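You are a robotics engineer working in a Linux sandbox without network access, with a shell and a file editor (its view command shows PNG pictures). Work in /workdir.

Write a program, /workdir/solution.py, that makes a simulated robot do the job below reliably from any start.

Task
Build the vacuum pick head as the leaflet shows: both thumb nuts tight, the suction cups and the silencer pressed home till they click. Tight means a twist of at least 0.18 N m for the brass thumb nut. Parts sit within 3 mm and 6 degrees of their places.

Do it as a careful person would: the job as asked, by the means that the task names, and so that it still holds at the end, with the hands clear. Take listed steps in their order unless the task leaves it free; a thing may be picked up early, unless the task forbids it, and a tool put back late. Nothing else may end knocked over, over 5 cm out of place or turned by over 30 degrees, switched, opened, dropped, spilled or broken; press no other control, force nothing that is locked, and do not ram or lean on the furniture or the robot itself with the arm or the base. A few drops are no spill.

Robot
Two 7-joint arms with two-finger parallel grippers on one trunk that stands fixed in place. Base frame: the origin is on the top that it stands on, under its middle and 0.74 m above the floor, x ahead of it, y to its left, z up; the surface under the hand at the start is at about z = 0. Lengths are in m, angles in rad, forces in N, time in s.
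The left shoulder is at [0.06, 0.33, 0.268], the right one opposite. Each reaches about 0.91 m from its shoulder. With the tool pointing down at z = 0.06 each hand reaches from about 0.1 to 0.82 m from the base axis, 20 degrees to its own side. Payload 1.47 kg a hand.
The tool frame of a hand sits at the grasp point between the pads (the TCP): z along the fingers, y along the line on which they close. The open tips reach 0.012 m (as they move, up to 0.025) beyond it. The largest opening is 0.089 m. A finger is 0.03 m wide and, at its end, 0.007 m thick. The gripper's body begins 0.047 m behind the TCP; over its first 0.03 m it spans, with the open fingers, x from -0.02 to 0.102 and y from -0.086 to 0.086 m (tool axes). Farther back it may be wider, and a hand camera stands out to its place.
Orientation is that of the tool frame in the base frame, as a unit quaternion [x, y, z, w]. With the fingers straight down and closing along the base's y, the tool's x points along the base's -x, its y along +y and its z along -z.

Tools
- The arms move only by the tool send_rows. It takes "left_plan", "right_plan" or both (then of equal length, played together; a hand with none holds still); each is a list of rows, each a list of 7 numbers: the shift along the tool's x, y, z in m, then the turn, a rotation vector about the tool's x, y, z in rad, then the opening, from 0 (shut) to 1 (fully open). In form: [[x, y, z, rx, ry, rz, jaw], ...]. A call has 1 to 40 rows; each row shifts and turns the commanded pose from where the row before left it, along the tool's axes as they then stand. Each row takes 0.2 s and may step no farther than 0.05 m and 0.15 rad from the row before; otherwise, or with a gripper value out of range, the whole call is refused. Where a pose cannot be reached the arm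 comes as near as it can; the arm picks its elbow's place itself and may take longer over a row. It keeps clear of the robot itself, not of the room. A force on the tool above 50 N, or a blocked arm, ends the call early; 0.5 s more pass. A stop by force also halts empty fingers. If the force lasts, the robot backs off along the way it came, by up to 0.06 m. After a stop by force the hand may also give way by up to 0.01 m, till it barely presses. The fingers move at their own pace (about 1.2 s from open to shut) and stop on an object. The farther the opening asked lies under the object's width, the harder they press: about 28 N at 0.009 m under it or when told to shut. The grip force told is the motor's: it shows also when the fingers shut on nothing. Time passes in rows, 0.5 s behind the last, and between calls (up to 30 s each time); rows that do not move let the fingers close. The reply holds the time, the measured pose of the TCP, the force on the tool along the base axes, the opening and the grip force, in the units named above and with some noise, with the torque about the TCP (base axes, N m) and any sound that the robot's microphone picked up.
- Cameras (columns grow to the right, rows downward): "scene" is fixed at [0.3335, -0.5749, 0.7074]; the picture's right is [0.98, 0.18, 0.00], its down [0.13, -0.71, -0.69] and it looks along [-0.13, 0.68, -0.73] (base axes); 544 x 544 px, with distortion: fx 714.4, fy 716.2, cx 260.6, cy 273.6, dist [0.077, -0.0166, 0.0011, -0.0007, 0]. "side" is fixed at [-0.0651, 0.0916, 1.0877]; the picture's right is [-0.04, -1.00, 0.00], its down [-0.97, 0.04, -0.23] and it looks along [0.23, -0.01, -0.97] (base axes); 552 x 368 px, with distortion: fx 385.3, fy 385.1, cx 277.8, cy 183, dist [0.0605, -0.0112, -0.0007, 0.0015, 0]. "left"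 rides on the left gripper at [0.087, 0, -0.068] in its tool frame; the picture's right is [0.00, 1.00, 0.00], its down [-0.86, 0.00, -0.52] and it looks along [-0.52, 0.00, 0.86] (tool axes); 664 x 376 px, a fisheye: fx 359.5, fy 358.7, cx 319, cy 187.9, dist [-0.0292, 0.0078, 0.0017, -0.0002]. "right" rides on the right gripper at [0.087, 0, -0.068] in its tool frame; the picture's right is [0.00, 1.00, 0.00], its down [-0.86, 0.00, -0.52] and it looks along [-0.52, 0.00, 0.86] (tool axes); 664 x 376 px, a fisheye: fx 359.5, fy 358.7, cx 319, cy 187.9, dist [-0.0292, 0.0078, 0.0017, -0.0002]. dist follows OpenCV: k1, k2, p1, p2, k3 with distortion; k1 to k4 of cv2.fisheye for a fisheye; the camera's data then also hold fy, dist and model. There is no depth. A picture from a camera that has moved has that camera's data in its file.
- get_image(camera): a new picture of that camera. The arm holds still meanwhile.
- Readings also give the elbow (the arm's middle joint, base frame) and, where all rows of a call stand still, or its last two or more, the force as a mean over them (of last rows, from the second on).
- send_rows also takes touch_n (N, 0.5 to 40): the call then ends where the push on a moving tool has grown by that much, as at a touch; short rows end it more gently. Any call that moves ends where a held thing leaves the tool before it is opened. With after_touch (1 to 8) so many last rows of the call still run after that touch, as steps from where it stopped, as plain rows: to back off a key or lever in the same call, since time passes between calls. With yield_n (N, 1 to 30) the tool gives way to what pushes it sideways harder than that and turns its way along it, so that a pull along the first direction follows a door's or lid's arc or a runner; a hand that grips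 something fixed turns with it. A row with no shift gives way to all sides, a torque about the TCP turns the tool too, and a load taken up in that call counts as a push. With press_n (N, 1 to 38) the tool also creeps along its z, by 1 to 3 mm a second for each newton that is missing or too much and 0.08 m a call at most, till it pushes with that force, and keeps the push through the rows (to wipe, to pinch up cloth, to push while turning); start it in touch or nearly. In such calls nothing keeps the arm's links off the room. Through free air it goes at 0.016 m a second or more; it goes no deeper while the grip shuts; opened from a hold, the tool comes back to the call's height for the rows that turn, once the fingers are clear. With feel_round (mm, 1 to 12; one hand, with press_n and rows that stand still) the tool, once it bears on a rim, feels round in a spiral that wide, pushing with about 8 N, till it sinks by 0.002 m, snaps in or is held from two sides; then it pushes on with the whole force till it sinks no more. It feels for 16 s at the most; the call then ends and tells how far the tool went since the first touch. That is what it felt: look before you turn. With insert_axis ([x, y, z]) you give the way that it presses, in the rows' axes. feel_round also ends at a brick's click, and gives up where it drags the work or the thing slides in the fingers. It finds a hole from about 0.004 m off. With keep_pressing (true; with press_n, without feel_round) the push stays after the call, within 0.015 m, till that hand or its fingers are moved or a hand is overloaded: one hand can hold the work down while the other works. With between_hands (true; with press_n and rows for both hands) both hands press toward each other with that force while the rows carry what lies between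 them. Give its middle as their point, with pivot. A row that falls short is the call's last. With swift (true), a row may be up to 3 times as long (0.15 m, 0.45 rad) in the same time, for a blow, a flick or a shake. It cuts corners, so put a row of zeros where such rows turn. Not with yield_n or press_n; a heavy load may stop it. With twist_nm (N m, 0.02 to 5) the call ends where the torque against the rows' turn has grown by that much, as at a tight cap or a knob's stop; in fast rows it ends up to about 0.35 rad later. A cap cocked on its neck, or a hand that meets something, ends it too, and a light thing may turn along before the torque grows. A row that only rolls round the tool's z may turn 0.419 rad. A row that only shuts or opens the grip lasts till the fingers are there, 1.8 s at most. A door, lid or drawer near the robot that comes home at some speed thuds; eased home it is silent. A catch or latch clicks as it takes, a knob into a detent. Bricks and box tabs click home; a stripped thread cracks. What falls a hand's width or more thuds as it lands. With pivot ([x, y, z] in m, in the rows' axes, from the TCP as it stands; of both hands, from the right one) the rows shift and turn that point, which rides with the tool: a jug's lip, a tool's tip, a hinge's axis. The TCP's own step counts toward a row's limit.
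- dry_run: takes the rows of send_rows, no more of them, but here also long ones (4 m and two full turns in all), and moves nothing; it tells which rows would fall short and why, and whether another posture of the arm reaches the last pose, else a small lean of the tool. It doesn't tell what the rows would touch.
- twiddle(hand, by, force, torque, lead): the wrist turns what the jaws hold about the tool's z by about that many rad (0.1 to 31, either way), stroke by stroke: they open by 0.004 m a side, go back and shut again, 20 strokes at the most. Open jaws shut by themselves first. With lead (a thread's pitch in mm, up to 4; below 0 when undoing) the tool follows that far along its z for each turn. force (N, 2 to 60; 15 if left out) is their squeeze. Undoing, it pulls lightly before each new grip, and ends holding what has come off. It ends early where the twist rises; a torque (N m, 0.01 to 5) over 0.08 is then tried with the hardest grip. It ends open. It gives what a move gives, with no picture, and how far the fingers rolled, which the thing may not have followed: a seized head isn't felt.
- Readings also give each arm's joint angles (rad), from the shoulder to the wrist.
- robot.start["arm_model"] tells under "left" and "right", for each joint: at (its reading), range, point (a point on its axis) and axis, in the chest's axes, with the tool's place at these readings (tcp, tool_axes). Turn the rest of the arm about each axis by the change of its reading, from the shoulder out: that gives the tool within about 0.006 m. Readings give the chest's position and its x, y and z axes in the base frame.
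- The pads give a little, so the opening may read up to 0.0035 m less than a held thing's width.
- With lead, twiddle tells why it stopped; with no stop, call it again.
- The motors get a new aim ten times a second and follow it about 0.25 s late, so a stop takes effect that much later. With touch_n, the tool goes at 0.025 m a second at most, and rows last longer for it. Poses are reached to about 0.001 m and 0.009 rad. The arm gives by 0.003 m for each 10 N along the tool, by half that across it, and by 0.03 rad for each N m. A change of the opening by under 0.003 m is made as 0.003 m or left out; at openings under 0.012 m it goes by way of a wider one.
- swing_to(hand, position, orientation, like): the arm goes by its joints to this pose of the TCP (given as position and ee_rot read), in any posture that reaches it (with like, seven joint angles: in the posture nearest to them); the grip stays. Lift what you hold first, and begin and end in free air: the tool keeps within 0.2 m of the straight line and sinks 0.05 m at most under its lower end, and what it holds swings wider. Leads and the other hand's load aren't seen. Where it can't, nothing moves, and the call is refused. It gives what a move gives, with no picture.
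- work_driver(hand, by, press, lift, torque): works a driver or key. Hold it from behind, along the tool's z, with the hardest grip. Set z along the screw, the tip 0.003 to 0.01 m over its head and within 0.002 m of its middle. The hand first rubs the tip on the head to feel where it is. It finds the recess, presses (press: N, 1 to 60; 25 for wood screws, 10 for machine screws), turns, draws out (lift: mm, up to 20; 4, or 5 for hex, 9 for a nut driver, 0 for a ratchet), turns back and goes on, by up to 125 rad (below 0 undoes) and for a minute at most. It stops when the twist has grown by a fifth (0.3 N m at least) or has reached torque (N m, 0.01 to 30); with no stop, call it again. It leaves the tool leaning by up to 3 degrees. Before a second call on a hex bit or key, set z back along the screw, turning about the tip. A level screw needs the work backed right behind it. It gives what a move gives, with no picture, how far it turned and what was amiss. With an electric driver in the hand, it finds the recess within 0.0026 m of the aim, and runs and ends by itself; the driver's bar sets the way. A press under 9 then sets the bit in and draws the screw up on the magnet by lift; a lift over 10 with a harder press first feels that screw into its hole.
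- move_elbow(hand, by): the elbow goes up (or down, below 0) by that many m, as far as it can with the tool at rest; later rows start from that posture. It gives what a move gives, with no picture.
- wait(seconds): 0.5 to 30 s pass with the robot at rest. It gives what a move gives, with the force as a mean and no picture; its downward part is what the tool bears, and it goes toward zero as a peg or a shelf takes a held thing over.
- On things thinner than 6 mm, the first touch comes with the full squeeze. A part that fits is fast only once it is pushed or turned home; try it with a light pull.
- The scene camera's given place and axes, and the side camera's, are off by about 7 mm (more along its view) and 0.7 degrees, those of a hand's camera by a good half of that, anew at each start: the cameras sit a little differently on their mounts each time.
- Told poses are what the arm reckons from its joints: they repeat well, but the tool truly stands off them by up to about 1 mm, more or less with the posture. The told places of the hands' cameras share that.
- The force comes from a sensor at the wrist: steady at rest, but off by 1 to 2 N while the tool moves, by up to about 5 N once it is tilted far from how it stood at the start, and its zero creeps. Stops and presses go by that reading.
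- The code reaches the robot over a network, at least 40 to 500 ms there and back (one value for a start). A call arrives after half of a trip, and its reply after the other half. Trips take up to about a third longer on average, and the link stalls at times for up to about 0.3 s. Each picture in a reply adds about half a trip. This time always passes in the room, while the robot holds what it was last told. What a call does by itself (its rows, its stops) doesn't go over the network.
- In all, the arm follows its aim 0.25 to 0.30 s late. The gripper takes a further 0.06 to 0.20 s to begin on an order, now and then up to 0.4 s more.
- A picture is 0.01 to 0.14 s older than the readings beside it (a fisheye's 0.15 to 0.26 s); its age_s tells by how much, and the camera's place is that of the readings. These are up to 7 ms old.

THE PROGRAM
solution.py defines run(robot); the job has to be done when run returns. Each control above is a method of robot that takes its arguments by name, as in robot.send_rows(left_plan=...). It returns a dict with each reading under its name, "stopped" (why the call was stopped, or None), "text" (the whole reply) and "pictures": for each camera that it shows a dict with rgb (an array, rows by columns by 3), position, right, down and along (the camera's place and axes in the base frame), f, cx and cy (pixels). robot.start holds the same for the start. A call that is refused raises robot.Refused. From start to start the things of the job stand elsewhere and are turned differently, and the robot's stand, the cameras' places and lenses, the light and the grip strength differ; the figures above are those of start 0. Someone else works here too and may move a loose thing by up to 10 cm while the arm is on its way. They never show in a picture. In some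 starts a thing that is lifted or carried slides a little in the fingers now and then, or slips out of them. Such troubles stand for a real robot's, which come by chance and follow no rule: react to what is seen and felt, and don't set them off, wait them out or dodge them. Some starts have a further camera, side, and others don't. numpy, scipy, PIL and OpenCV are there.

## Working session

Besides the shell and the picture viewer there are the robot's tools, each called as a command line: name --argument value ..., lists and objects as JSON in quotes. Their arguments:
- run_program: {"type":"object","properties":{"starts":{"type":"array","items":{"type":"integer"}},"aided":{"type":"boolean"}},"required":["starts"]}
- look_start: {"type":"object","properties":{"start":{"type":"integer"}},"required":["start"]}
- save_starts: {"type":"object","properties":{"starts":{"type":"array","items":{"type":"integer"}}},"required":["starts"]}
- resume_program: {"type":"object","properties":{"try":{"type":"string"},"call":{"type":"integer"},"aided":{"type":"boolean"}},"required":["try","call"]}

Start 0 reads:
clock: 0.0
left_position: [0.4857, 0.3737, 0.2775]
left_ee_rot: [-0.001, 1.0, 0.001, -0.001]
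left_force: [0.0, 0.0, 0.0]
left_wrist_torque: [0.0, 0.0, 0.0]
left_opening: 0.0888
left_grip_force: 0.0
left_joint angles: [-1.026, -0.257, 0.838, 2.072, 0.199, 1.251, 2.875]
left_elbow: [0.0719, 0.2749, 0.56]
right_position: [0.4622, -0.0254, 0.2712]
right_ee_rot: [0.0, 1.0, 0.0, 0.0]
right_force: [0.0, 0.0, 0.0]
right_wrist_torque: [0.0, 0.0, 0.0]
right_opening: 0.0888
right_grip_force: 0.1
right_joint angles: [0.368, 0.096, 0.293, 1.806, -0.03, 1.243, -2.471]
right_elbow: [0.127, -0.2881, 0.555]
chest position: [-0.0, -0.0, 0.2681]
chest axes: [[1.0, 0.0004, 0.0], [-0.0004, 1.0, 0.0], [0.0, 0.0, 1.0]]
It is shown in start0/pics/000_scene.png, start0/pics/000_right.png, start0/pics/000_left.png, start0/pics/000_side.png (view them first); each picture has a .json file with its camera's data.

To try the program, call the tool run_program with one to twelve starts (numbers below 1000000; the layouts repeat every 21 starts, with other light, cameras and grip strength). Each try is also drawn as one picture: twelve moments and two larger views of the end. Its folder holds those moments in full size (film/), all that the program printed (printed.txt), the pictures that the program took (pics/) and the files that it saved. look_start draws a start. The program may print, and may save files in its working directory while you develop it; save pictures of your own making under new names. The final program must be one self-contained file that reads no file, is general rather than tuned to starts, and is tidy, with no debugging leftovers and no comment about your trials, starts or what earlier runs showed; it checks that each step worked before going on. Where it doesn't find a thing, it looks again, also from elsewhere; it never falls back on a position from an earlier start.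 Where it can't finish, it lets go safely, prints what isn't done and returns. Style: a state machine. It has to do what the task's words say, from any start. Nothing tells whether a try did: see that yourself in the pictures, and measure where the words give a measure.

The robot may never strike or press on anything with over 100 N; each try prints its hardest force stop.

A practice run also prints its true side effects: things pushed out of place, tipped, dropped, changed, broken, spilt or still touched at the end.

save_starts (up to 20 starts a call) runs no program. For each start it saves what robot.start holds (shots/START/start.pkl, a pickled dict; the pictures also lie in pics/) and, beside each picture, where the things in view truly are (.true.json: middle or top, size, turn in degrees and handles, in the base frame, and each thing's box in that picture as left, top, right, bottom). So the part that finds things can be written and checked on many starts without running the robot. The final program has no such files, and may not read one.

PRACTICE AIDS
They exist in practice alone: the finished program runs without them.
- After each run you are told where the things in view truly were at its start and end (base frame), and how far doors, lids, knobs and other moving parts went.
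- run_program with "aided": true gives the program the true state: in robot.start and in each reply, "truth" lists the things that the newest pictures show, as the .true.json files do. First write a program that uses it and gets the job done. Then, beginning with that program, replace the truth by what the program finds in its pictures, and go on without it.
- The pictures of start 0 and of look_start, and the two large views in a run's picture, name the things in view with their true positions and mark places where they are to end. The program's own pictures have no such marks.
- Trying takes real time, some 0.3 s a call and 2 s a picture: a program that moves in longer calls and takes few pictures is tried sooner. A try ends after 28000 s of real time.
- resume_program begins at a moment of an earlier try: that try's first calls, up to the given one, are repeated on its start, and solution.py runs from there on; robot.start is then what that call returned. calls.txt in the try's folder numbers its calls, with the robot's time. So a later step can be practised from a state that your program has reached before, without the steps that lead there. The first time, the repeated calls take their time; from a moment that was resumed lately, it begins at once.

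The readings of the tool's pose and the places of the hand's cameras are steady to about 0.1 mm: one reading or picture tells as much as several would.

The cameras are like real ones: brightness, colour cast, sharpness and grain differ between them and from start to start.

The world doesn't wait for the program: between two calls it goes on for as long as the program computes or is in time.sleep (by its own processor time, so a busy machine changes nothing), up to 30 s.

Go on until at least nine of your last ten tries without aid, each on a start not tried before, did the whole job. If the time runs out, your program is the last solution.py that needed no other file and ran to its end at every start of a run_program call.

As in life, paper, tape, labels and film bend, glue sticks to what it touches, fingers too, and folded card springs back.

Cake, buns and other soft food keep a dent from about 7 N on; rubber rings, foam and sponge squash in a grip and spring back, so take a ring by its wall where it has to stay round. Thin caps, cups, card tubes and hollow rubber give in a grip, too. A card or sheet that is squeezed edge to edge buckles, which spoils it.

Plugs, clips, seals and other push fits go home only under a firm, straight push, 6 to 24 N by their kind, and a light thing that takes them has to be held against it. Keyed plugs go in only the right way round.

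```bash
cd /workdir; ls -laR . | head -50; cat start0/pics/*.json | head -150; nproc; free -g; python3 -V
```

```text
.:
total 16
drwxr-xr-x  4 agent agent 4096 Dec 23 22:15 .
drwxr-xr-x 22 root  root  4096 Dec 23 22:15 ..
drwxr-xr-x  2 agent agent 4096 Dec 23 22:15 pics
drwxr-xr-x  3 agent agent 4096 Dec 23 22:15 start0

./pics:
total 8
drwxr-xr-x 2 agent agent 4096 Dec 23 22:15 .
drwxr-xr-x 4 agent agent 4096 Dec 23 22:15 ..

./start0:
total 12
drwxr-xr-x 3 agent agent 4096 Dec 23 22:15 .
drwxr-xr-x 4 agent agent 4096 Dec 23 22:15 ..
drwxr-xr-x 2 agent agent 4096 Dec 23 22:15 pics

./start0/pics:
total 1376
drwxr-xr-x 2 agent agent   4096 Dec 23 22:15 .
drwxr-xr-x 3 agent agent   4096 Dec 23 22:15 ..
-rw-r--r-- 1 agent agent    273 Jan  1  1970 000_left.json
-rw-r--r-- 1 agent agent 336576 Jan  1  1970 000_left.png
-rw-r--r-- 1 agent agent    274 Jan  1  1970 000_right.json
-rw-r--r-- 1 agent agent 352602 Jan  1  1970 000_right.png
-rw-r--r-- 1 agent agent    276 Jan  1  1970 000_scene.json
-rw-r--r-- 1 agent agent 402606 Jan  1  1970 000_scene.png
-rw-r--r-- 1 agent agent    278 Jan  1  1970 000_side.json
-rw-r--r-- 1 agent agent 280330 Jan  1  1970 000_side.png
{"position": [0.3985, 0.3733, 0.3457], "right": [-0.0019, 1.0, -0.0005], "down": [0.8571, 0.0019, 0.5151], "along": [0.5151, 0.0005, -0.8571], "f": 359.5, "cx": 319.0, "cy": 187.9, "fy": 358.7, "dist": [-0.0292, 0.0078, 0.0017, -0.0002], "model": "fisheye", "age_s": 0.173}{"position": [0.3759, -0.0249, 0.3398], "right": [0.0005, 1.0, -0.0011], "down": [0.8558, 0.0001, 0.5173], "along": [0.5173, -0.0012, -0.8558], "f": 359.5, "cx": 319.0, "cy": 187.9, "fy": 358.7, "dist": [-0.0292, 0.0078, 0.0017, -0.0002], "model": "fisheye", "age_s": 0.237}{"position": [0.3335, -0.5749, 0.7074], "right": [0.9829, 0.1843, 0.0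], "down": [0.1337, -0.7128, -0.6885], "along": [-0.1269, 0.6767, -0.7252], "f": 714.4, "cx": 260.6, "cy": 273.6, "fy": 716.2, "dist": [0.077, -0.0166, 0.0011, -0.0007, 0], "model": "radial", "age_s": 0.112}{"position": [-0.0651, 0.0916, 1.0877], "right": [-0.0377, -0.9993, 0.0], "down": [-0.9722, 0.0366, -0.2314], "along": [0.2312, -0.0087, -0.9729], "f": 385.3, "cx": 277.8, "cy": 183.0, "fy": 385.1, "dist": [0.0605, -0.0112, -0.0007, 0.0015, 0], "model": "radial", "age_s": 0.11}2
               total        used        free      shared  buff/cache   available
Mem:               3           0           3           0           0           3
Swap:              0           0           0
Python 3.13.15
```

View /workdir/start0/pics/000_scene.png

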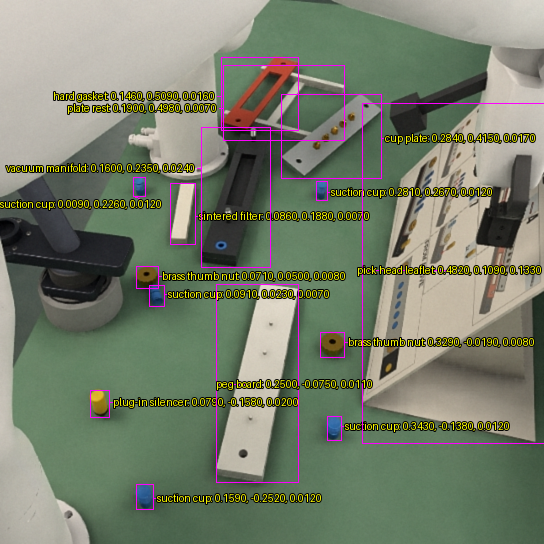

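View /workdir/start0/pics/000_right.png

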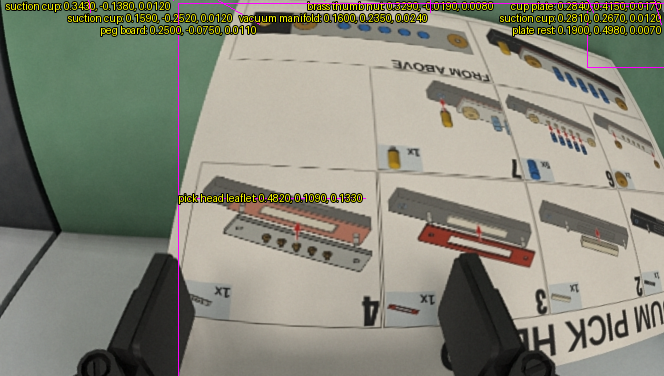

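View /workdir/start0/pics/000_left.png

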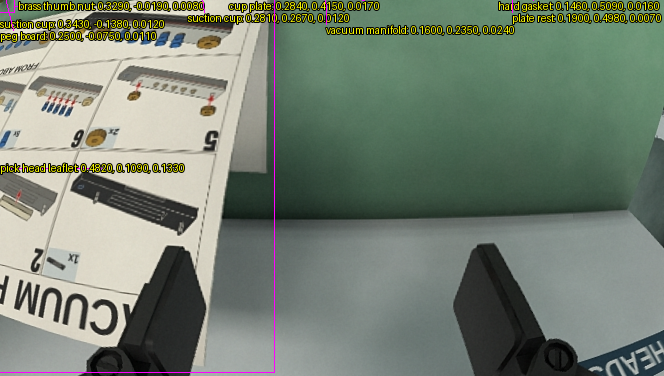

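View /workdir/start0/pics/000_side.png

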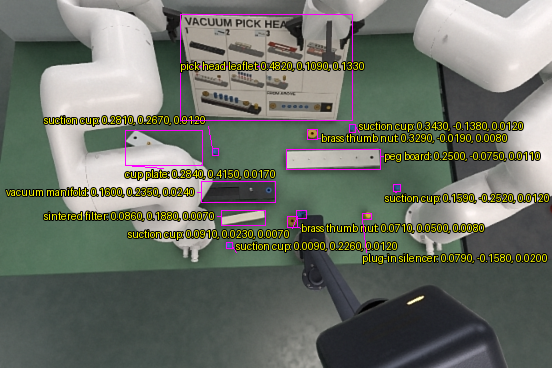

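save_starts --starts '[0,1,2,3,4,5,6,7,8,9,10,11,12,13,14,15,16,17,18,19]'

```text
shots/0: start.pkl, pics/000_scene.true.json, pics/000_right.true.json, pics/000_left.true.json, pics/000_side.true.json
shots/1: start.pkl, pics/000_scene.true.json, pics/000_right.true.json, pics/000_left.true.json, pics/000_side.true.json
shots/2: start.pkl, pics/000_scene.true.json, pics/000_right.true.json, pics/000_left.true.json, pics/000_side.true.json
shots/3: start.pkl, pics/000_scene.true.json, pics/000_right.true.json, pics/000_left.true.json, pics/000_side.true.json
shots/4: start.pkl, pics/000_scene.true.json, pics/000_right.true.json, pics/000_left.true.json, pics/000_side.true.json
shots/5: start.pkl, pics/000_scene.true.json, pics/000_right.true.json, pics/000_left.true.json, pics/000_side.true.json
shots/6: start.pkl, pics/000_scene.true.json, pics/000_right.true.json, pics/000_left.true.json, pics/000_side.true.json
shots/7: start.pkl, pics/000_scene.true.json, pics/000_right.true.json, pics/000_left.true.json, pics/000_side.true.json
shots/8: start.pkl, pics/000_scene.true.json, pics/000_right.true.json, pics/000_left.true.json, pics/000_side.true.json
shots/9: start.pkl, pics/000_scene.true.json, pics/000_right.true.json, pics/000_left.true.json, pics/000_side.true.json
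shots/10: start.pkl, pics/000_scene.true.json, pics/000_right.true.json, pics/000_left.true.json, pics/000_side.true.json
shots/11: start.pkl, pics/000_scene.true.json, pics/000_right.true.json, pics/000_left.true.json, pics/000_side.true.json
shots/12: start.pkl, pics/000_scene.true.json, pics/000_right.true.json, pics/000_left.true.json, pics/000_side.true.json
shots/13: start.pkl, pics/000_scene.true.json, pics/000_right.true.json, pics/000_left.true.json, pics/000_side.true.json
shots/14: start.pkl, pics/000_scene.true.json, pics/000_right.true.json, pics/000_left.true.json, pics/000_side.true.json
shots/15: start.pkl, pics/000_scene.true.json, pics/000_right.true.json, pics/000_left.true.json, pics/000_side.true.json
shots/16: start.pkl, pics/000_scene.true.json, pics/000_right.true.json, pics/000_left.true.json, pics/000_side.true.json
shots/17: start.pkl, pics/000_scene.true.json, pics/000_right.true.json, pics/000_left.true.json, pics/000_side.true.json
shots/18: start.pkl, pics/000_scene.true.json, pics/000_right.true.json, pics/000_left.true.json, pics/000_side.true.json
shots/19: start.pkl, pics/000_scene.true.json, pics/000_right.true.json, pics/000_left.true.json, pics/000_side.true.json
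```

```bash
cd /workdir; ls -la shots/0 shots/0/pics; cat shots/0/pics/000_scene.true.json; python3 -c "
import pickle
d=pickle.load(open('shots/0/start.pkl','rb'))
for k,v in d.items():
    if k=='pictures':
        for c,p in v.items(): print(c,{a:(b if a!='rgb' else b.shape) for a,b in p.items()})
    else: print(k,':',v)
"
```

```text
shots/0:
total 2944
drwxr-xr-x  3 agent agent    4096 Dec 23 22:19 .
drwxr-xr-x 22 agent agent    4096 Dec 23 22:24 ..
drwxr-xr-x  2 agent agent    4096 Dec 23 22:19 pics
-rw-r--r--  1 agent agent 3000665 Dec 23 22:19 start.pkl

shots/0/pics:
total 1356
drwxr-xr-x 2 agent agent   4096 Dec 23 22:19 .
drwxr-xr-x 3 agent agent   4096 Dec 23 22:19 ..
-rw-r--r-- 1 agent agent    273 Jan  1  1970 000_left.json
-rw-r--r-- 1 agent agent 334398 Jan  1  1970 000_left.png
-rw-r--r-- 1 agent agent   2442 Jan  1  1970 000_left.true.json
-rw-r--r-- 1 agent agent    274 Jan  1  1970 000_right.json
-rw-r--r-- 1 agent agent 349944 Jan  1  1970 000_right.png
-rw-r--r-- 1 agent agent   2440 Jan  1  1970 000_right.true.json
-rw-r--r-- 1 agent agent    276 Jan  1  1970 000_scene.json
-rw-r--r-- 1 agent agent 390740 Jan  1  1970 000_scene.png
-rw-r--r-- 1 agent agent   2609 Jan  1  1970 000_scene.true.json
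-rw-r--r-- 1 agent agent    278 Jan  1  1970 000_side.json
-rw-r--r-- 1 agent agent 263861 Jan  1  1970 000_side.png
-rw-r--r-- 1 agent agent   2554 Jan  1  1970 000_side.true.json
{"time_s": 0.0, "things": [{"name": "sintered filter", "centre": [0.086, 0.188, 0.007], "size": [0.122, 0.022, 0.013], "yaw": 98.0, "tilt": 0, "foot_top_z": [0.0, 0.013], "box": [170, 183, 195, 244]}, {"name": "hard gasket", "centre": [0.146, 0.509, 0.016], "size": [0.226, 0.048, 0.004], "yaw": -104.0, "tilt": 0, "foot_top_z": [0.014, 0.018], "box": [221, 57, 298, 130]}, {"name": "cup plate", "centre": [0.284, 0.415, 0.017], "size": [0.226, 0.048, 0.02], "yaw": 62.0, "tilt": 17, "foot_top_z": [0.0, 0.033], "box": [281, 94, 381, 178]}, {"name": "brass thumb nut", "centre": [0.329, -0.019, 0.008], "size": [0.028, 0.028, 0.016], "yaw": -9.0, "tilt": 0, "foot_top_z": [0.0, 0.016], "box": [320, 332, 344, 357]}, {"name": "brass thumb nut", "centre": [0.071, 0.05, 0.008], "size": [0.028, 0.028, 0.016], "yaw": 70.0, "tilt": 0, "foot_top_z": [0.0, 0.016], "box": [136, 266, 158, 288]}, {"name": "suction cup", "centre": [0.009, 0.226, 0.012], "size": [0.015, 0.015, 0.025], "yaw": 172.0, "tilt": 0, "foot_top_z": [0.0, 0.025], "box": [133, 177, 145, 196]}, {"name": "suction cup", "centre": [0.343, -0.138, 0.012], "size": [0.015, 0.015, 0.025], "yaw": 131.0, "tilt": 0, "foot_top_z": [0.0, 0.025], "box": [327, 416, 341, 440]}, {"name": "suction cup", "centre": [0.281, 0.267, 0.012], "size": [0.015, 0.015, 0.025], "yaw": 166.0, "tilt": 0, "foot_top_z": [0.0, 0.025], "box": [316, 181, 327, 200]}, {"name": "suction cup", "centre": [0.159, -0.252, 0.012], "size": [0.015, 0.015, 0.025], "yaw": 103.0, "tilt": 0, "foot_top_z": [0.0, 0.025], "box": [136, 484, 153, 509]}, {"name": "suction cup", "centre": [0.091, 0.023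, 0.007], "size": [0.015, 0.015, 0.025], "yaw": 29.0, "tilt": 90, "foot_top_z": [-0.002, 0.017], "box": [149, 285, 164, 306]}, {"name": "plug-in silencer", "centre": [0.079, -0.158, 0.02], "size": [0.016, 0.016, 0.039], "yaw": -20.0, "tilt": 0, "foot_top_z": [0.0, 0.039], "box": [90, 390, 109, 417]}, {"name": "pick head leaflet", "centre": [0.482, 0.109, 0.133], "size": [0.42, 0.193, 0.265], "yaw": -94.0, "tilt": 0, "foot_top_z": [0.0, 0.265], "box": [362, 103, 548, 443]}, {"name": "peg board", "centre": [0.25, -0.075, 0.011], "size": [0.27, 0.05, 0.021], "yaw": -90.0, "tilt": 0, "foot_top_z": [0.0, 0.021], "box": [216, 284, 298, 482]}, {"name": "plate rest", "centre": [0.19, 0.498, 0.007], "size": [0.166, 0.16, 0.014], "yaw": -104.0, "tilt": 0, "foot_top_z": [0.0, 0.014], "box": [223, 65, 344, 140]}, {"name": "vacuum manifold", "centre": [0.16, 0.235, 0.024], "size": [0.275, 0.048, 0.048], "yaw": -90.0, "tilt": 0, "foot_top_z": [0.0, 0.048], "box": [201, 127, 270, 267]}]}stopped : None
text : clock: 0.0
left_position: [0.4857, 0.3737, 0.2775]
left_ee_rot: [-0.001, 1.0, 0.001, -0.001]
left_force: [0.0, 0.0, 0.0]
left_wrist_torque: [0.0, 0.0, 0.0]
left_opening: 0.0888
left_grip_force: 0.0
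left_joint angles: [-1.026, -0.257, 0.838, 2.072, 0.199, 1.251, 2.875]
left_elbow: [0.0719, 0.2749, 0.56]
right_position: [0.4622, -0.0254, 0.2712]
right_ee_rot: [0.0, 1.0, 0.0, 0.0]
right_force: [0.0, 0.0, 0.0]
right_wrist_torque: [0.0, 0.0, 0.0]
right_opening: 0.0888
right_grip_force: 0.1
right_joint angles: [0.368, 0.096, 0.293, 1.806, -0.03, 1.243, -2.471]
right_elbow: [0.127, -0.2881, 0.555]
chest position: [-0.0, -0.0, 0.2681]
chest axes: [[1.0, 0.0004, 0.0], [-0.0004, 1.0, 0.0], [0.0, 0.0, 1.0]]
clock : 0.0
left_position : [0.4857, 0.3737, 0.2775]
left_ee_rot : [-0.001, 1.0, 0.001, -0.001]
left_force : [0.0, 0.0, 0.0]
left_wrist_torque : [0.0, 0.0, 0.0]
left_opening : 0.0888
left_grip_force : 0.0
left_joint angles : [-1.026, -0.257, 0.838, 2.072, 0.199, 1.251, 2.875]
left_elbow : [0.0719, 0.2749, 0.56]
right_position : [0.4622, -0.0254, 0.2712]
right_ee_rot : [0.0, 1.0, 0.0, 0.0]
right_force : [0.0, 0.0, 0.0]
right_wrist_torque : [0.0, 0.0, 0.0]
right_opening : 0.0888
right_grip_force : 0.1
right_joint angles : [0.368, 0.096, 0.293, 1.806, -0.03, 1.243, -2.471]
right_elbow : [0.127, -0.2881, 0.555]
chest position : [-0.0, -0.0, 0.2681]
chest axes : [[1.0, 0.0004, 0.0], [-0.0004, 1.0, 0.0], [0.0, 0.0, 1.0]]
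scene {'position': array([ 0.3335, -0.5749,  0.7074]), 'right': array([0.9829, 0.1843, 0.    ]), 'down': array([ 0.1337, -0.7128, -0.6885]), 'along': array([-0.1269,  0.6767, -0.7252]), 'f': 714.4, 'cx': 260.6, 'cy': 273.6, 'fy': 716.2, 'dist': array([ 0.077 , -0.0166,  0.0011, -0.0007,  0.    ]), 'model': 'radial', 'age_s': 0.112, 'rgb': (544, 544, 3)}
right {'position': array([ 0.3759, -0.0249,  0.3398]), 'right': array([ 5.0e-04,  1.0e+00, -1.1e-03]), 'down': array([8.558e-01, 1.000e-04, 5.173e-01]), 'along': array([ 0.5173, -0.0012, -0.8558]), 'f': 359.5, 'cx': 319.0, 'cy': 187.9, 'fy': 358.7, 'dist': array([-0.0292,  0.0078,  0.0017, -0.0002]), 'model': 'fisheye', 'age_s': 0.237, 'rgb': (376, 664, 3)}
left {'position': array([0.3985, 0.3733, 0.3457]), 'right': array([-1.9e-03,  1.0e+00, -5.0e-04]), 'down': array([0.8571, 0.0019, 0.5151]), 'along': array([ 5.151e-01,  5.000e-04, -8.571e-01]), 'f': 359.5, 'cx': 319.0, 'cy': 187.9, 'fy': 358.7, 'dist': array([-0.0292,  0.0078,  0.0017, -0.0002]), 'model': 'fisheye', 'age_s': 0.173, 'rgb': (376, 664, 3)}
side {'position': array([-0.0651,  0.0916,  1.0877]), 'right': array([-0.0377, -0.9993,  0.    ]), 'down': array([-0.9722,  0.0366, -0.2314]), 'along': array([ 0.2312, -0.0087, -0.9729]), 'f': 385.3, 'cx': 277.8, 'cy': 183.0, 'fy': 385.1, 'dist': array([ 0.0605, -0.0112, -0.0007,  0.0015,  0.    ]), 'model': 'radial', 'age_s': 0.11, 'rgb': (368, 552, 3)}
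arm_model : {'left': {'at': [-1.0266, -0.25639, 0.83828, 2.07118, 0.19844, 1.25227, 2.87508], 'range': [[-3.05433, 3.05433], [-2.02458, 2.05949], [-3.05433, 3.05433], [-0.05236, 3.15905], [-3.05433, 3.05433], [-1.65806, 3.10669], [-3.05433, 3.05433]], 'point': [[0.06, 0.33, 0.0], [0.06, 0.33, 0.0], [0.0215, 0.2664, 0.2835], [0.0725, 0.2753, 0.2924], [0.4131, 0.3531, 0.2565], [0.4131, 0.3531, 0.2565], [0.4861, 0.3733, 0.1593]], 'axis': [[0.0, 0.0, -1.0], [-0.8555, 0.5178, 0.0], [0.1313, 0.2169, -0.9673], [-0.1997, 0.9615, 0.1885], [-0.915, -0.2519, 0.3153], [-0.2649, 0.9643, 0.0015], [0.0025, -0.0009, 1.0]], 'slides': [False, False, False, False, False, False, False], 'tcp': [0.4857, 0.3734, 0.0095], 'tool_axes': [[-1.0, -0.0016, 0.0025], [-0.0016, 1.0, 0.0009], [-0.0025, 0.0009, -1.0]]}, 'right': {'at': [0.36844, 0.09564, 0.29304, 1.80694, -0.02932, 1.24285, -2.47156], 'range': [[-3.05433, 3.05433], [-2.02458, 2.05949], [-3.05433, 3.05433], [-0.05236, 3.15905], [-3.05433, 3.05433], [-1.65806, 3.10669], [-3.05433, 3.05433]], 'point': [[0.06, -0.33, 0.0], [0.06, -0.33, 0.0], [0.0861, -0.3199, 0.2917], [0.1273, -0.2877, 0.2869], [0.4025, -0.0728, 0.25], [0.4025, -0.0728, 0.25], [0.4622, -0.0256, 0.153]], 'axis': [[0.0, 0.0, 1.0], [-0.3602, 0.9329, 0.0], [0.0892, 0.0344, 0.9954], [-0.6131, 0.7896, 0.0276], [0.7423, 0.5876, -0.3219], [-0.6207, 0.784, -0.0001], [0.0003, 0.0001, -1.0]], 'slides': [False, False, False, False, False, False, False], 'tcp': [0.4622, -0.0256, 0.0032], 'tool_axes': [[-1.0, 0.0003, -0.0003], [0.0003, 1.0, 0.0001], [0.0003, 0.0001, -1.0]]}}
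```

save_starts --starts '[20,21,22,23,24,25,26,27,28,29,30,31,32,33,34,35,36,37,38,39]'

```text
shots/20: start.pkl, pics/000_scene.true.json, pics/000_right.true.json, pics/000_left.true.json, pics/000_side.true.json
shots/21: start.pkl, pics/000_scene.true.json, pics/000_right.true.json, pics/000_left.true.json, pics/000_side.true.json
shots/22: start.pkl, pics/000_scene.true.json, pics/000_right.true.json, pics/000_left.true.json, pics/000_side.true.json
shots/23: start.pkl, pics/000_scene.true.json, pics/000_right.true.json, pics/000_left.true.json, pics/000_side.true.json
shots/24: start.pkl, pics/000_scene.true.json, pics/000_right.true.json, pics/000_left.true.json, pics/000_side.true.json
shots/25: start.pkl, pics/000_scene.true.json, pics/000_right.true.json, pics/000_left.true.json, pics/000_side.true.json
shots/26: start.pkl, pics/000_scene.true.json, pics/000_right.true.json, pics/000_left.true.json, pics/000_side.true.json
shots/27: start.pkl, pics/000_scene.true.json, pics/000_right.true.json, pics/000_left.true.json, pics/000_side.true.json
shots/28: start.pkl, pics/000_scene.true.json, pics/000_right.true.json, pics/000_left.true.json, pics/000_side.true.json
shots/29: start.pkl, pics/000_scene.true.json, pics/000_right.true.json, pics/000_left.true.json, pics/000_side.true.json
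shots/30: start.pkl, pics/000_scene.true.json, pics/000_right.true.json, pics/000_left.true.json, pics/000_side.true.json
shots/31: start.pkl, pics/000_scene.true.json, pics/000_right.true.json, pics/000_left.true.json, pics/000_side.true.json
shots/32: start.pkl, pics/000_scene.true.json, pics/000_right.true.json, pics/000_left.true.json, pics/000_side.true.json
shots/33: start.pkl, pics/000_scene.true.json, pics/000_right.true.json, pics/000_left.true.json, pics/000_side.true.json
shots/34: start.pkl, pics/000_scene.true.json, pics/000_right.true.json, pics/000_left.true.json, pics/000_side.true.json
shots/35: start.pkl, pics/000_scene.true.json, pics/000_right.true.json, pics/000_left.true.json, pics/000_side.true.json
shots/36: start.pkl, pics/000_scene.true.json, pics/000_right.true.json, pics/000_left.true.json, pics/000_side.true.json
shots/37: start.pkl, pics/000_scene.true.json, pics/000_right.true.json, pics/000_left.true.json, pics/000_side.true.json
shots/38: start.pkl, pics/000_scene.true.json, pics/000_right.true.json, pics/000_left.true.json, pics/000_side.true.json
shots/39: start.pkl, pics/000_scene.true.json, pics/000_right.true.json, pics/000_left.true.json, pics/000_side.true.json
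```

```bash
cd /workdir; mkdir -p tmp; cat > tmp/lay.py <<'E'
import json,pickle,numpy as np
for s in range(0,23):
    d=pickle.load(open(f'shots/{s}/start.pkl','rb'))
    th={}
    import glob
    T=[]
    for f in glob.glob(f'shots/{s}/pics/*.true.json'):
        for t in json.load(open(f))['things']:
            k=(t['name'],tuple(t['centre']))
            if k not in th: th[k]=t
    print('==',s,list(d['pictures']),'L',d['left_position'],'R',d['right_position'],'chest',d['chest position'], 'scene',d['pictures']['scene']['position'],d['pictures']['scene']['rgb'].shape)
    for k,t in sorted(th.items()):
        if s<4 or t['name'] not in ('suction cup','brass thumb nut'):
            print('   ',t['name'][:14].ljust(14),t['centre'],t['size'],t['yaw'],t['tilt'])
        
E
python3 tmp/lay.py | head -130
```

```text
== 0 ['scene', 'right', 'left', 'side'] L [0.4857, 0.3737, 0.2775] R [0.4622, -0.0254, 0.2712] chest [-0.0, -0.0, 0.2681] scene [ 0.3335 -0.5749  0.7074] (544, 544, 3)
    brass thumb nu [0.071, 0.05, 0.008] [0.028, 0.028, 0.016] 70.0 0
    brass thumb nu [0.329, -0.019, 0.008] [0.028, 0.028, 0.016] -9.0 0
    cup plate      [0.284, 0.415, 0.017] [0.226, 0.048, 0.02] 62.0 17
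    hard gasket    [0.146, 0.509, 0.016] [0.226, 0.048, 0.004] -104.0 0
    peg board      [0.25, -0.075, 0.011] [0.27, 0.05, 0.021] -90.0 0
    pick head leaf [0.482, 0.109, 0.133] [0.42, 0.193, 0.265] -94.0 0
    plate rest     [0.19, 0.498, 0.007] [0.166, 0.16, 0.014] -104.0 0
    plug-in silenc [0.079, -0.158, 0.02] [0.016, 0.016, 0.039] -20.0 0
    sintered filte [0.086, 0.188, 0.007] [0.122, 0.022, 0.013] 98.0 0
    suction cup    [0.009, 0.226, 0.012] [0.015, 0.015, 0.025] 172.0 0
    suction cup    [0.091, 0.023, 0.007] [0.015, 0.015, 0.025] 29.0 90
    suction cup    [0.159, -0.252, 0.012] [0.015, 0.015, 0.025] 103.0 0
    suction cup    [0.281, 0.267, 0.012] [0.015, 0.015, 0.025] 166.0 0
    suction cup    [0.343, -0.138, 0.012] [0.015, 0.015, 0.025] 131.0 0
    vacuum manifol [0.16, 0.235, 0.024] [0.275, 0.048, 0.048] -90.0 0
== 1 ['scene', 'right', 'left', 'side'] L [0.4614, -0.0331, 0.2225] R [0.0682, -0.7303, 0.3496] chest [-0.0002, -0.0, 0.268] scene [ 0.6993 -1.0143  1.0635] (544, 544, 3)
    brass thumb nu [0.059, -0.444, 0.008] [0.028, 0.028, 0.016] -12.0 0
    brass thumb nu [0.083, -0.497, 0.008] [0.028, 0.028, 0.016] 74.0 0
    cup plate      [0.265, 0.109, 0.022] [0.226, 0.048, 0.02] 120.0 6
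    hard gasket    [0.211, 0.042, 0.016] [0.226, 0.048, 0.004] -73.0 0
    peg board      [0.217, -0.632, 0.011] [0.27, 0.05, 0.021] -97.0 0
    pick head leaf [0.516, -0.243, 0.133] [0.42, 0.193, 0.265] -93.0 0
    plate rest     [0.254, 0.055, 0.007] [0.166, 0.16, 0.014] -73.0 0
    plug-in silenc [0.22, -0.302, 0.02] [0.016, 0.016, 0.039] -167.0 0
    sintered filte [0.03, -0.634, 0.007] [0.122, 0.022, 0.013] 47.0 0
    suction cup    [0.083, -0.615, 0.012] [0.015, 0.015, 0.025] -77.0 0
    suction cup    [0.101, -0.222, 0.012] [0.015, 0.015, 0.025] -8.0 0
    suction cup    [0.117, -0.672, 0.012] [0.015, 0.015, 0.025] 9.0 0
    suction cup    [0.251, -0.654, 0.012] [0.015, 0.015, 0.025] -31.0 0
    suction cup    [0.331, -0.317, 0.012] [0.015, 0.015, 0.025] 12.0 0
    vacuum manifol [0.16, -0.265, 0.024] [0.275, 0.048, 0.048] -90.0 0
== 2 ['scene', 'right', 'left', 'side'] L [0.403, 0.4644, 0.2697] R [0.3903, 0.0327, 0.3167] chest [-0.0, 0.0, 0.268] scene [-0.1077  0.0286  0.7751] (544, 544, 3)
    brass thumb nu [0.036, 0.186, 0.008] [0.028, 0.028, 0.016] 118.0 0
    brass thumb nu [0.377, -0.107, 0.008] [0.028, 0.028, 0.016] 59.0 0
    cup plate      [0.13, 0.606, 0.023] [0.226, 0.048, 0.02] -85.0 4
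    hard gasket    [0.068, 0.528, 0.016] [0.226, 0.048, 0.004] -72.0 0
    peg board      [0.25, -0.075, 0.011] [0.27, 0.05, 0.021] -90.0 0
    pick head leaf [0.453, 0.262, 0.133] [0.42, 0.193, 0.265] -78.0 0
    plate rest     [0.111, 0.543, 0.007] [0.166, 0.16, 0.014] -72.0 0
    plug-in silenc [0.197, 0.023, 0.02] [0.016, 0.016, 0.039] 168.0 0
    sintered filte [0.128, -0.215, 0.007] [0.122, 0.022, 0.013] -144.0 0
    suction cup    [0.071, 0.107, 0.012] [0.015, 0.015, 0.025] 89.0 0
    suction cup    [0.224, 0.204, 0.012] [0.015, 0.015, 0.025] 138.0 0
    suction cup    [0.228, 0.153, 0.012] [0.015, 0.015, 0.025] -111.0 0
    suction cup    [0.241, -0.233, 0.012] [0.015, 0.015, 0.025] 48.0 0
    suction cup    [0.338, -0.191, 0.012] [0.015, 0.015, 0.025] -91.0 0
    vacuum manifol [0.16, 0.234, 0.024] [0.275, 0.048, 0.048] -90.0 0
== 3 ['scene', 'right', 'left', 'side'] L [0.3868, 0.4084, 0.2889] R [0.3904, 0.0331, 0.3218] chest [-0.0002, -0.0, 0.2681] scene [ 0.9471 -0.5473  0.8458] (544, 544, 3)
    brass thumb nu [0.242, 0.197, 0.008] [0.028, 0.028, 0.016] -164.0 0
    brass thumb nu [0.346, 0.025, 0.008] [0.028, 0.028, 0.016] -5.0 0
    cup plate      [0.197, 0.53, 0.01] [0.226, 0.048, 0.02] 126.0 0
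    hard gasket    [0.028, 0.544, 0.016] [0.226, 0.048, 0.004] -81.0 0
    peg board      [0.25, -0.075, 0.011] [0.27, 0.05, 0.021] -90.0 0
    pick head leaf [0.53, 0.207, 0.133] [0.42, 0.193, 0.265] -98.0 0
    plate rest     [0.072, 0.551, 0.007] [0.166, 0.16, 0.014] -81.0 0
    plug-in silenc [0.073, -0.02, 0.02] [0.016, 0.016, 0.039] -38.0 0
    sintered filte [0.078, 0.139, 0.007] [0.122, 0.022, 0.013] -96.0 0
    suction cup    [0.007, 0.183, 0.012] [0.015, 0.015, 0.025] -136.0 0
    suction cup    [0.02, -0.143, 0.012] [0.015, 0.015, 0.025] 19.0 0
    suction cup    [0.026, 0.1, 0.012] [0.015, 0.015, 0.025] 113.0 0
    suction cup    [0.207, -0.224, 0.012] [0.015, 0.015, 0.025] 1.0 0
    suction cup    [0.337, 0.311, 0.012] [0.015, 0.015, 0.025] 30.0 0
    vacuum manifol [0.16, 0.234, 0.024] [0.275, 0.048, 0.048] -90.0 0
== 4 ['scene', 'right', 'left', 'side'] L [0.4444, 0.2969, 0.2618] R [0.3893, -0.0432, 0.3181] chest [-0.0, -0.0001, 0.268] scene [ 0.4181 -0.8134  0.9632] (544, 544, 3)
    cup plate      [0.261, 0.401, 0.018] [0.226, 0.048, 0.02] -84.0 4
    hard gasket    [0.112, 0.556, 0.016] [0.226, 0.048, 0.004] -81.0 0
    peg board      [0.233, -0.088, 0.011] [0.27, 0.05, 0.021] -88.0 0
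    pick head leaf [0.489, 0.2, 0.133] [0.42, 0.193, 0.265] -87.0 0
    plug-in silenc [0.219, 0.088, 0.02] [0.016, 0.016, 0.039] -151.0 0
    sintered filte [0.07, -0.193, 0.007] [0.122, 0.022, 0.013] 97.0 0
    vacuum manifol [0.16, 0.235, 0.024] [0.275, 0.048, 0.048] -90.0 0
== 5 ['scene', 'right', 'left', 'side'] L [0.0687, 0.7302, 0.3357] R [0.3897, 0.0326, 0.3243] chest [-0.0001, 0.0, 0.268] scene [0.3957 0.8121 0.9699] (544, 544, 3)
    cup plate      [0.163, -0.093, 0.024] [0.226, 0.048, 0.02] 69.0 0
    hard gasket    [0.223, -0.137, 0.016] [0.226, 0.048, 0.004] 74.0 0
    peg board      [0.1, 0.525, 0.011] [0.27, 0.05, 0.021] 90.0 0
    plate rest     [0.18, -0.124, 0.007] [0.166, 0.16, 0.014] 74.0 0
    plug-in silenc [0.191, 0.619, 0.02] [0.016, 0.016, 0.039] -174.0 0
    sintered filte [0.301, 0.4, 0.007] [0.122, 0.022, 0.013] 102.0 0
    vacuum manifol [0.19, 0.215, 0.024] [0.275, 0.048, 0.048] 90.0 0
== 6 ['scene', 'right', 'left', 'side'] L [0.5034, 0.0019, 0.2766] R [0.4378, -0.4752, 0.3289] chest [-0.0001, -0.0, 0.2679] scene [1.0079 0.5737 0.8375] (544, 544, 3)
    cup plate      [0.195, -0.507, 0.022] [0.226, 0.048, 0.02] -89.0 6
    hard gasket    [0.293, -0.499, 0.016] [0.226, 0.048, 0.004] 62.0 0
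    plate rest     [0.253, -0.478, 0.007] [0.166, 0.16, 0.014] 62.0 0
    plug-in silenc [0.217, 0.158, 0.02] [0.016, 0.016, 0.039] 79.0 0
    sintered filte [0.035, -0.128, 0.007] [0.122, 0.022, 0.013] 7.0 0
    vacuum manifol [0.19, -0.185, 0.024] [0.275, 0.048, 0.048] 90.0 0
== 7 ['scene', 'right', 'left', 'side'] L [0.4632, -0.0008, 0.2461] R [0.0682, -0.7305, 0.3113] chest [0.0002, 0.0001, 0.2679] scene [ 0.4207 -0.0849  1.1097] (544, 544, 3)
    cup plate      [0.277, 0.012, 0.01] [0.226, 0.048, 0.02] 114.0 0
    hard gasket    [0.134, 0.056, 0.016] [0.226, 0.048, 0.004] -90.0 0
    peg board      [0.25, -0.575, 0.011] [0.27, 0.05, 0.021] -90.0 0
    pick head leaf [0.515, -0.228, 0.133] [0.42, 0.193, 0.265] -82.0 0
    plate rest     [0.179, 0.056, 0.007] [0.166, 0.16, 0.014] -90.0 0
    plug-in silenc [0.139, -0.601, 0.02] [0.016, 0.016, 0.039] 59.0 0
    sintered filte [0.061, -0.722, 0.007] [0.122, 0.022, 0.013] 42.0 0
== 8 ['scene', 'right', 'left', 'side'] L [0.4172, 0.3334, 0.3049] R [0.5232, -0.0548, 0.3417] chest [0.0001, 0.0001, 0.268] scene [-0.1038  0.0259  0.7769] (544, 544, 3)
    cup plate      [0.24, 0.525, 0.024] [0.226, 0.048, 0.02] -113.0 0
    hard gasket    [0.157, 0.56, 0.016] [0.226, 0.048, 0.004] -113.0 0
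    peg board      [0.25, -0.075, 0.011] [0.27, 0.05, 0.021] -90.0 0
    pick head leaf [0.486, 0.135, 0.133] [0.42, 0.193, 0.265] -97.0 0
    plate rest     [0.199, 0.542, 0.007] [0.166, 0.16, 0.014] -113.0 0
    plug-in silenc [0.12, -0.068, 0.02] [0.016, 0.016, 0.039] -75.0 0
    sintered filte [0.076, -0.07, 0.007] [0.122, 0.022, 0.013] -86.0 0
    vacuum manifol [0.16, 0.234, 0.024] [0.275, 0.048, 0.048] -90.0 0
== 9 ['scene', 'right', 'left', 'side'] L [0.4222, 0.1899, 0.2586] R [0.4426, -0.1365, 0.2677] chest [0.0001, 0.0, 0.268] scene [ 0.2977 -0.5485  0.6967] (544, 544, 3)
    cup plate      [0.245, 0.531, 0.024] [0.226, 0.048, 0.02] 78.0 0
    hard gasket    [0.147, 0.57, 0.016] [0.226, 0.048, 0.004] -92.0 0
    peg board      [0.257, -0.062, 0.011] [0.27, 0.05, 0.021] -90.0 0
    pick head leaf [0.496, 0.334, 0.133] [0.42, 0.193, 0.265] -86.0 0
    plug-in silenc [0.136, -0.226, 0.02] [0.016, 0.016, 0.039] -114.0 0
    sintered filte [0.351, -0.102, 0.007] [0.122, 0.022, 0.013] 60.0 0
    vacuum manifol [0.16, 0.235, 0.024] [0.275, 0.048, 0.048] -90.0 0
== 10 ['scene', 'right', 'left', 'side'] L [0.4363, 0.154, 0.2809] R [0.4189, -0.1964, 0.244] chest [-0.0001, -0.0001, 0.2679] scene [ 0.7309 -0.9204  0.7018] (544, 544, 3)
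    cup plate      [0.389, -0.561, 0.01] [0.226, 0.048, 0.02] -78.0 0
    hard gasket    [0.225, -0.584, 0.016] [0.226, 0.048, 0.004] 91.0 0
    peg board      [0.15, 0.075, 0.011] [0.27, 0.05, 0.021] 90.0 0
    plug-in silenc [0.061, 0.052, 0.02] [0.016, 0.016, 0.039] -180.0 0
    sintered filte [0.205, 0.29, 0.007] [0.122, 0.022, 0.013] 122.0 0
    vacuum manifol [0.24, -0.235, 0.024] [0.275, 0.048, 0.048] 90.0 0
== 11 ['scene', 'right', 'left', 'side'] L [0.4309, 0.4551, 0.313] R [0.3877, 0.054, 0.2794] chest [0.0003, -0.0001, 0.2681] scene [-0.4075 -0.3241  1.1899] (544, 544, 3)
    cup plate      [0.145, 0.562, 0.024] [0.226, 0.048, 0.02] 88.0 0
    hard gasket    [0.039, 0.569, 0.016] [0.226, 0.048, 0.004] -80.0 0
    peg board      [0.23, -0.11, 0.011] [0.27, 0.05, 0.021] -90.0 0
    pick head leaf [0.507, 0.345, 0.133] [0.42, 0.193, 0.265] -103.0 0
    plug-in silenc [0.165, -0.17, 0.02] [0.016, 0.016, 0.039] -126.0 0
    sintered filte [0.028, 0.161, 0.007] [0.122, 0.022, 0.013] -107.0 0
    vacuum manifol [0.16, 0.235, 0.024] [0.275, 0.048, 0.048] -90.0 0
== 12 ['scene', 'right', 'left', 'side'] L [0.068, 0.7303, 0.3503] R [0.4616, 0.0323, 0.3267] chest [-0.0001, -0.0002, 0.2682] scene [0.5247 1.3631 0.872 ] (544, 544, 3)
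    cup plate      [0.14, -0.071, 0.024] [0.226, 0.048, 0.02] 96.0 0
    hard gasket    [0.232, -0.056, 0.016] [0.226, 0.048, 0.004] 117.0 0Exception ignored on flushing sys.stdout:
BrokenPipeError: [Errno 32] Broken pipe
```

```bash
cd /workdir; python3 -c "
from PIL import Image
import glob
ims=[Image.open(f'shots/{s}/pics/000_scene.png').convert('RGB') for s in range(0,12)]
print([i.size for i in ims])
W=Image.new('RGB',(4*500,3*500))
for k,i in enumerate(ims):
    i=i.copy(); i.thumbnail((500,500)); W.paste(i,((k%4)*500,(k//4)*500))
W.save('tmp/m1.png')
"
```

```text
[(544, 544), (544, 544), (544, 544), (544, 544), (544, 544), (544, 544), (544, 544), (544, 544), (544, 544), (544, 544), (544, 544), (544, 544)]
```

View /workdir/tmp/m1.png

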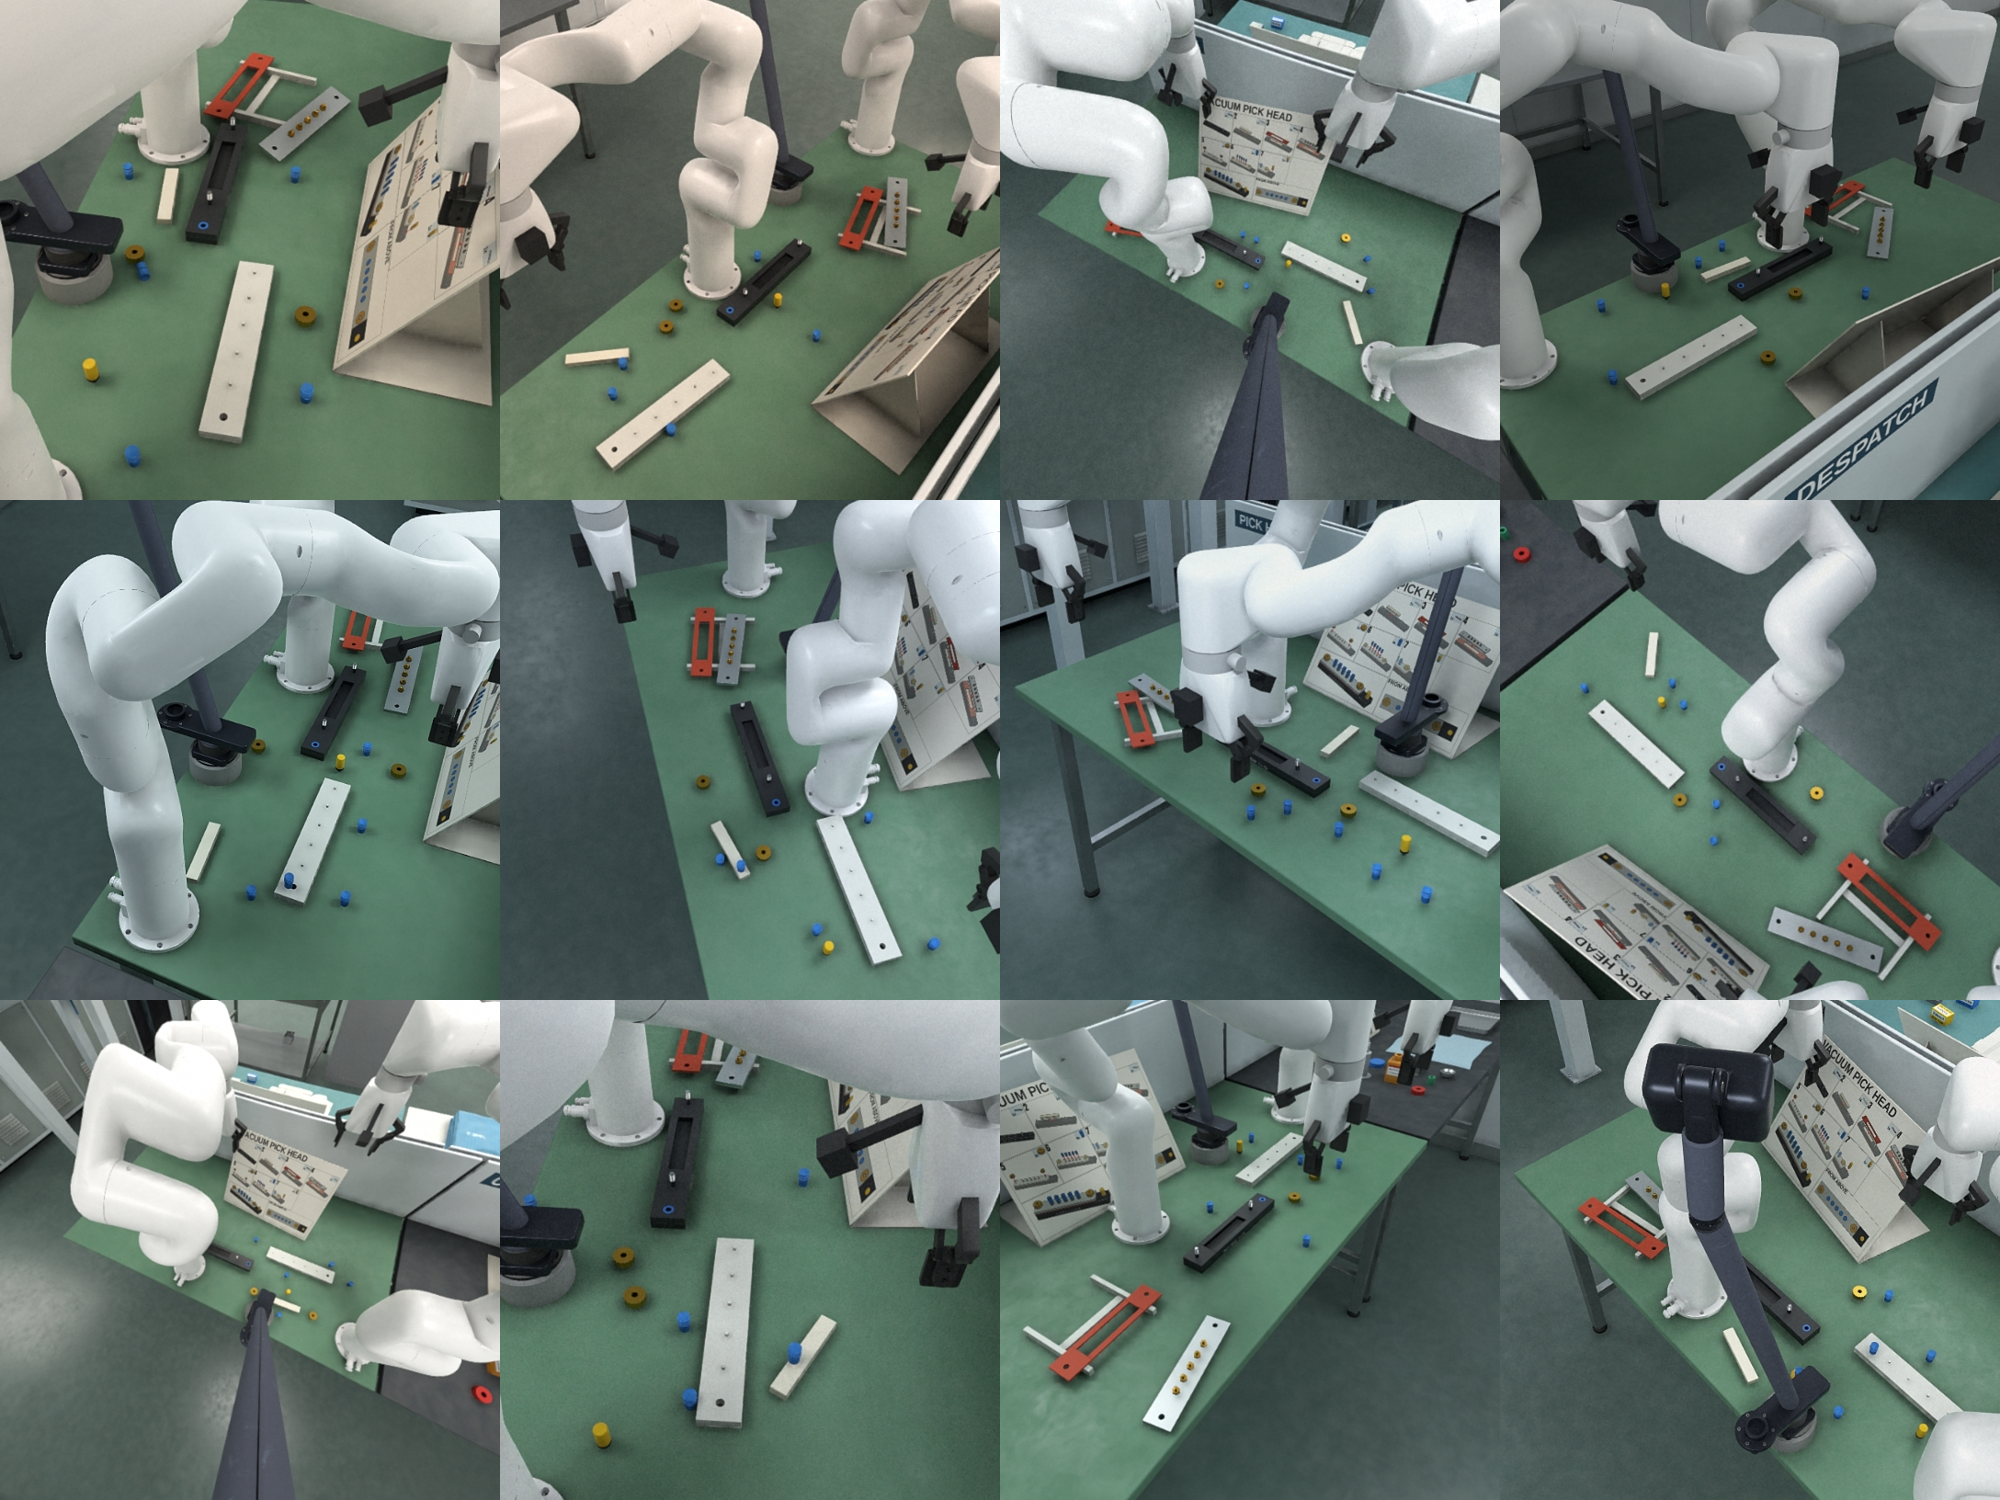

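```bash
cd /workdir; python3 -c "import matplotlib; print(matplotlib.__version__)"; python3 -c "import cv2,scipy,numpy; print(cv2.__version__,scipy.__version__,numpy.__version__)"; pip list 2>/dev/null | head -40; which gcc g++ cc; cat > tmp/lay.py <<'E'
import json,pickle,numpy as np,glob,cv2
def things(s):
    th={}
    for f in glob.glob(f'shots/{s}/pics/*.true.json'):
        for t in json.load(open(f))['things']:
            k=(t['name'],tuple(t['centre']))
            if k not in th: th[k]=t
    return list(th.values())
if __name__=='__main__':
  col={'sintered filter':(200,230,240),'hard gasket':(0,0,255),'cup plate':(160,160,160),'brass thumb nut':(0,140,200),'suction cup':(255,100,0),'plug-in silencer':(0,255,255),'pick head leaflet':(255,200,255),'peg board':(255,255,255),'plate rest':(200,200,100),'vacuum manifold':(0,0,0)}
  tiles=[]
  for s in range(21):
    d=pickle.load(open(f'shots/{s}/start.pkl','rb'))
    S=370
    im=np.full((330,660,3),(70,110,70),np.uint8)
    P=lambda x,y:(int(330-y*S),int(250-x*S))
    for y in(0.33,-0.33): cv2.circle(im,P(0.06,y),int(0.063*S),(230,230,230),-1)
    cv2.circle(im,P(0,0),3,(0,0,0),-1)
    T=things(s)
    for t in sorted(T,key=lambda t:t['centre'][2]):
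        c=np.array(t['centre'][:2]);a=np.radians(t['yaw']);u=np.array([np.cos(a),np.sin(a)]);v=np.array([-u[1],u[0]])
        q=[P(*(c+u*i*t['size'][0]/2+v*j*t['size'][1]/2)) for i,j in((1,1),(1,-1),(-1,-1),(-1,1))]
        if t['name'] in('plate rest','pick head leaflet'): cv2.polylines(im,[np.array(q)],True,col[t['name']],1)
        else: cv2.fillPoly(im,[np.array(q)],col[t['name']])
        if t['tilt']>1: cv2.putText(im,str(t['tilt']),P(*c),0,0.4,(255,0,255),1)
        if t['name']=='vacuum manifold': cv2.circle(im,P(*(c+u*0.115)),4,(255,100,0),-1)
    for h in('left','right'): cv2.drawMarker(im,P(*d[h+'_position'][:2]),(0,255,0))
    cv2.putText(im,f"{s} n={len(T)} {'side' if 'side' in d['pictures'] else ''}",(5,15),0,0.5,(255,255,255),1)
    cv2.rectangle(im,(0,0),(659,329),(0,0,0),1)
    tiles.append(im)
  cv2.imwrite('tmp/map.png',np.vstack([np.hstack(tiles[i*3:i*3+3]) for i in range(7)]))
E
python3 tmp/lay.py
```

```text
4.12.0 1.16.1 2.3.5Traceback (most recent call last):
  File "<string>", line 1, in <module>
    import matplotlib; print(matplotlib.__version__)
    ^^^^^^^^^^^^^^^^^
ModuleNotFoundError: No module named 'matplotlib'
which: no gcc in (/usr/local/sbin:/usr/local/bin:/usr/sbin:/usr/bin:/sbin:/bin)
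which: no g++ in (/usr/local/sbin:/usr/local/bin:/usr/sbin:/usr/bin:/sbin:/bin)
which: no cc in (/usr/local/sbin:/usr/local/bin:/usr/sbin:/usr/bin:/sbin:/bin)
```

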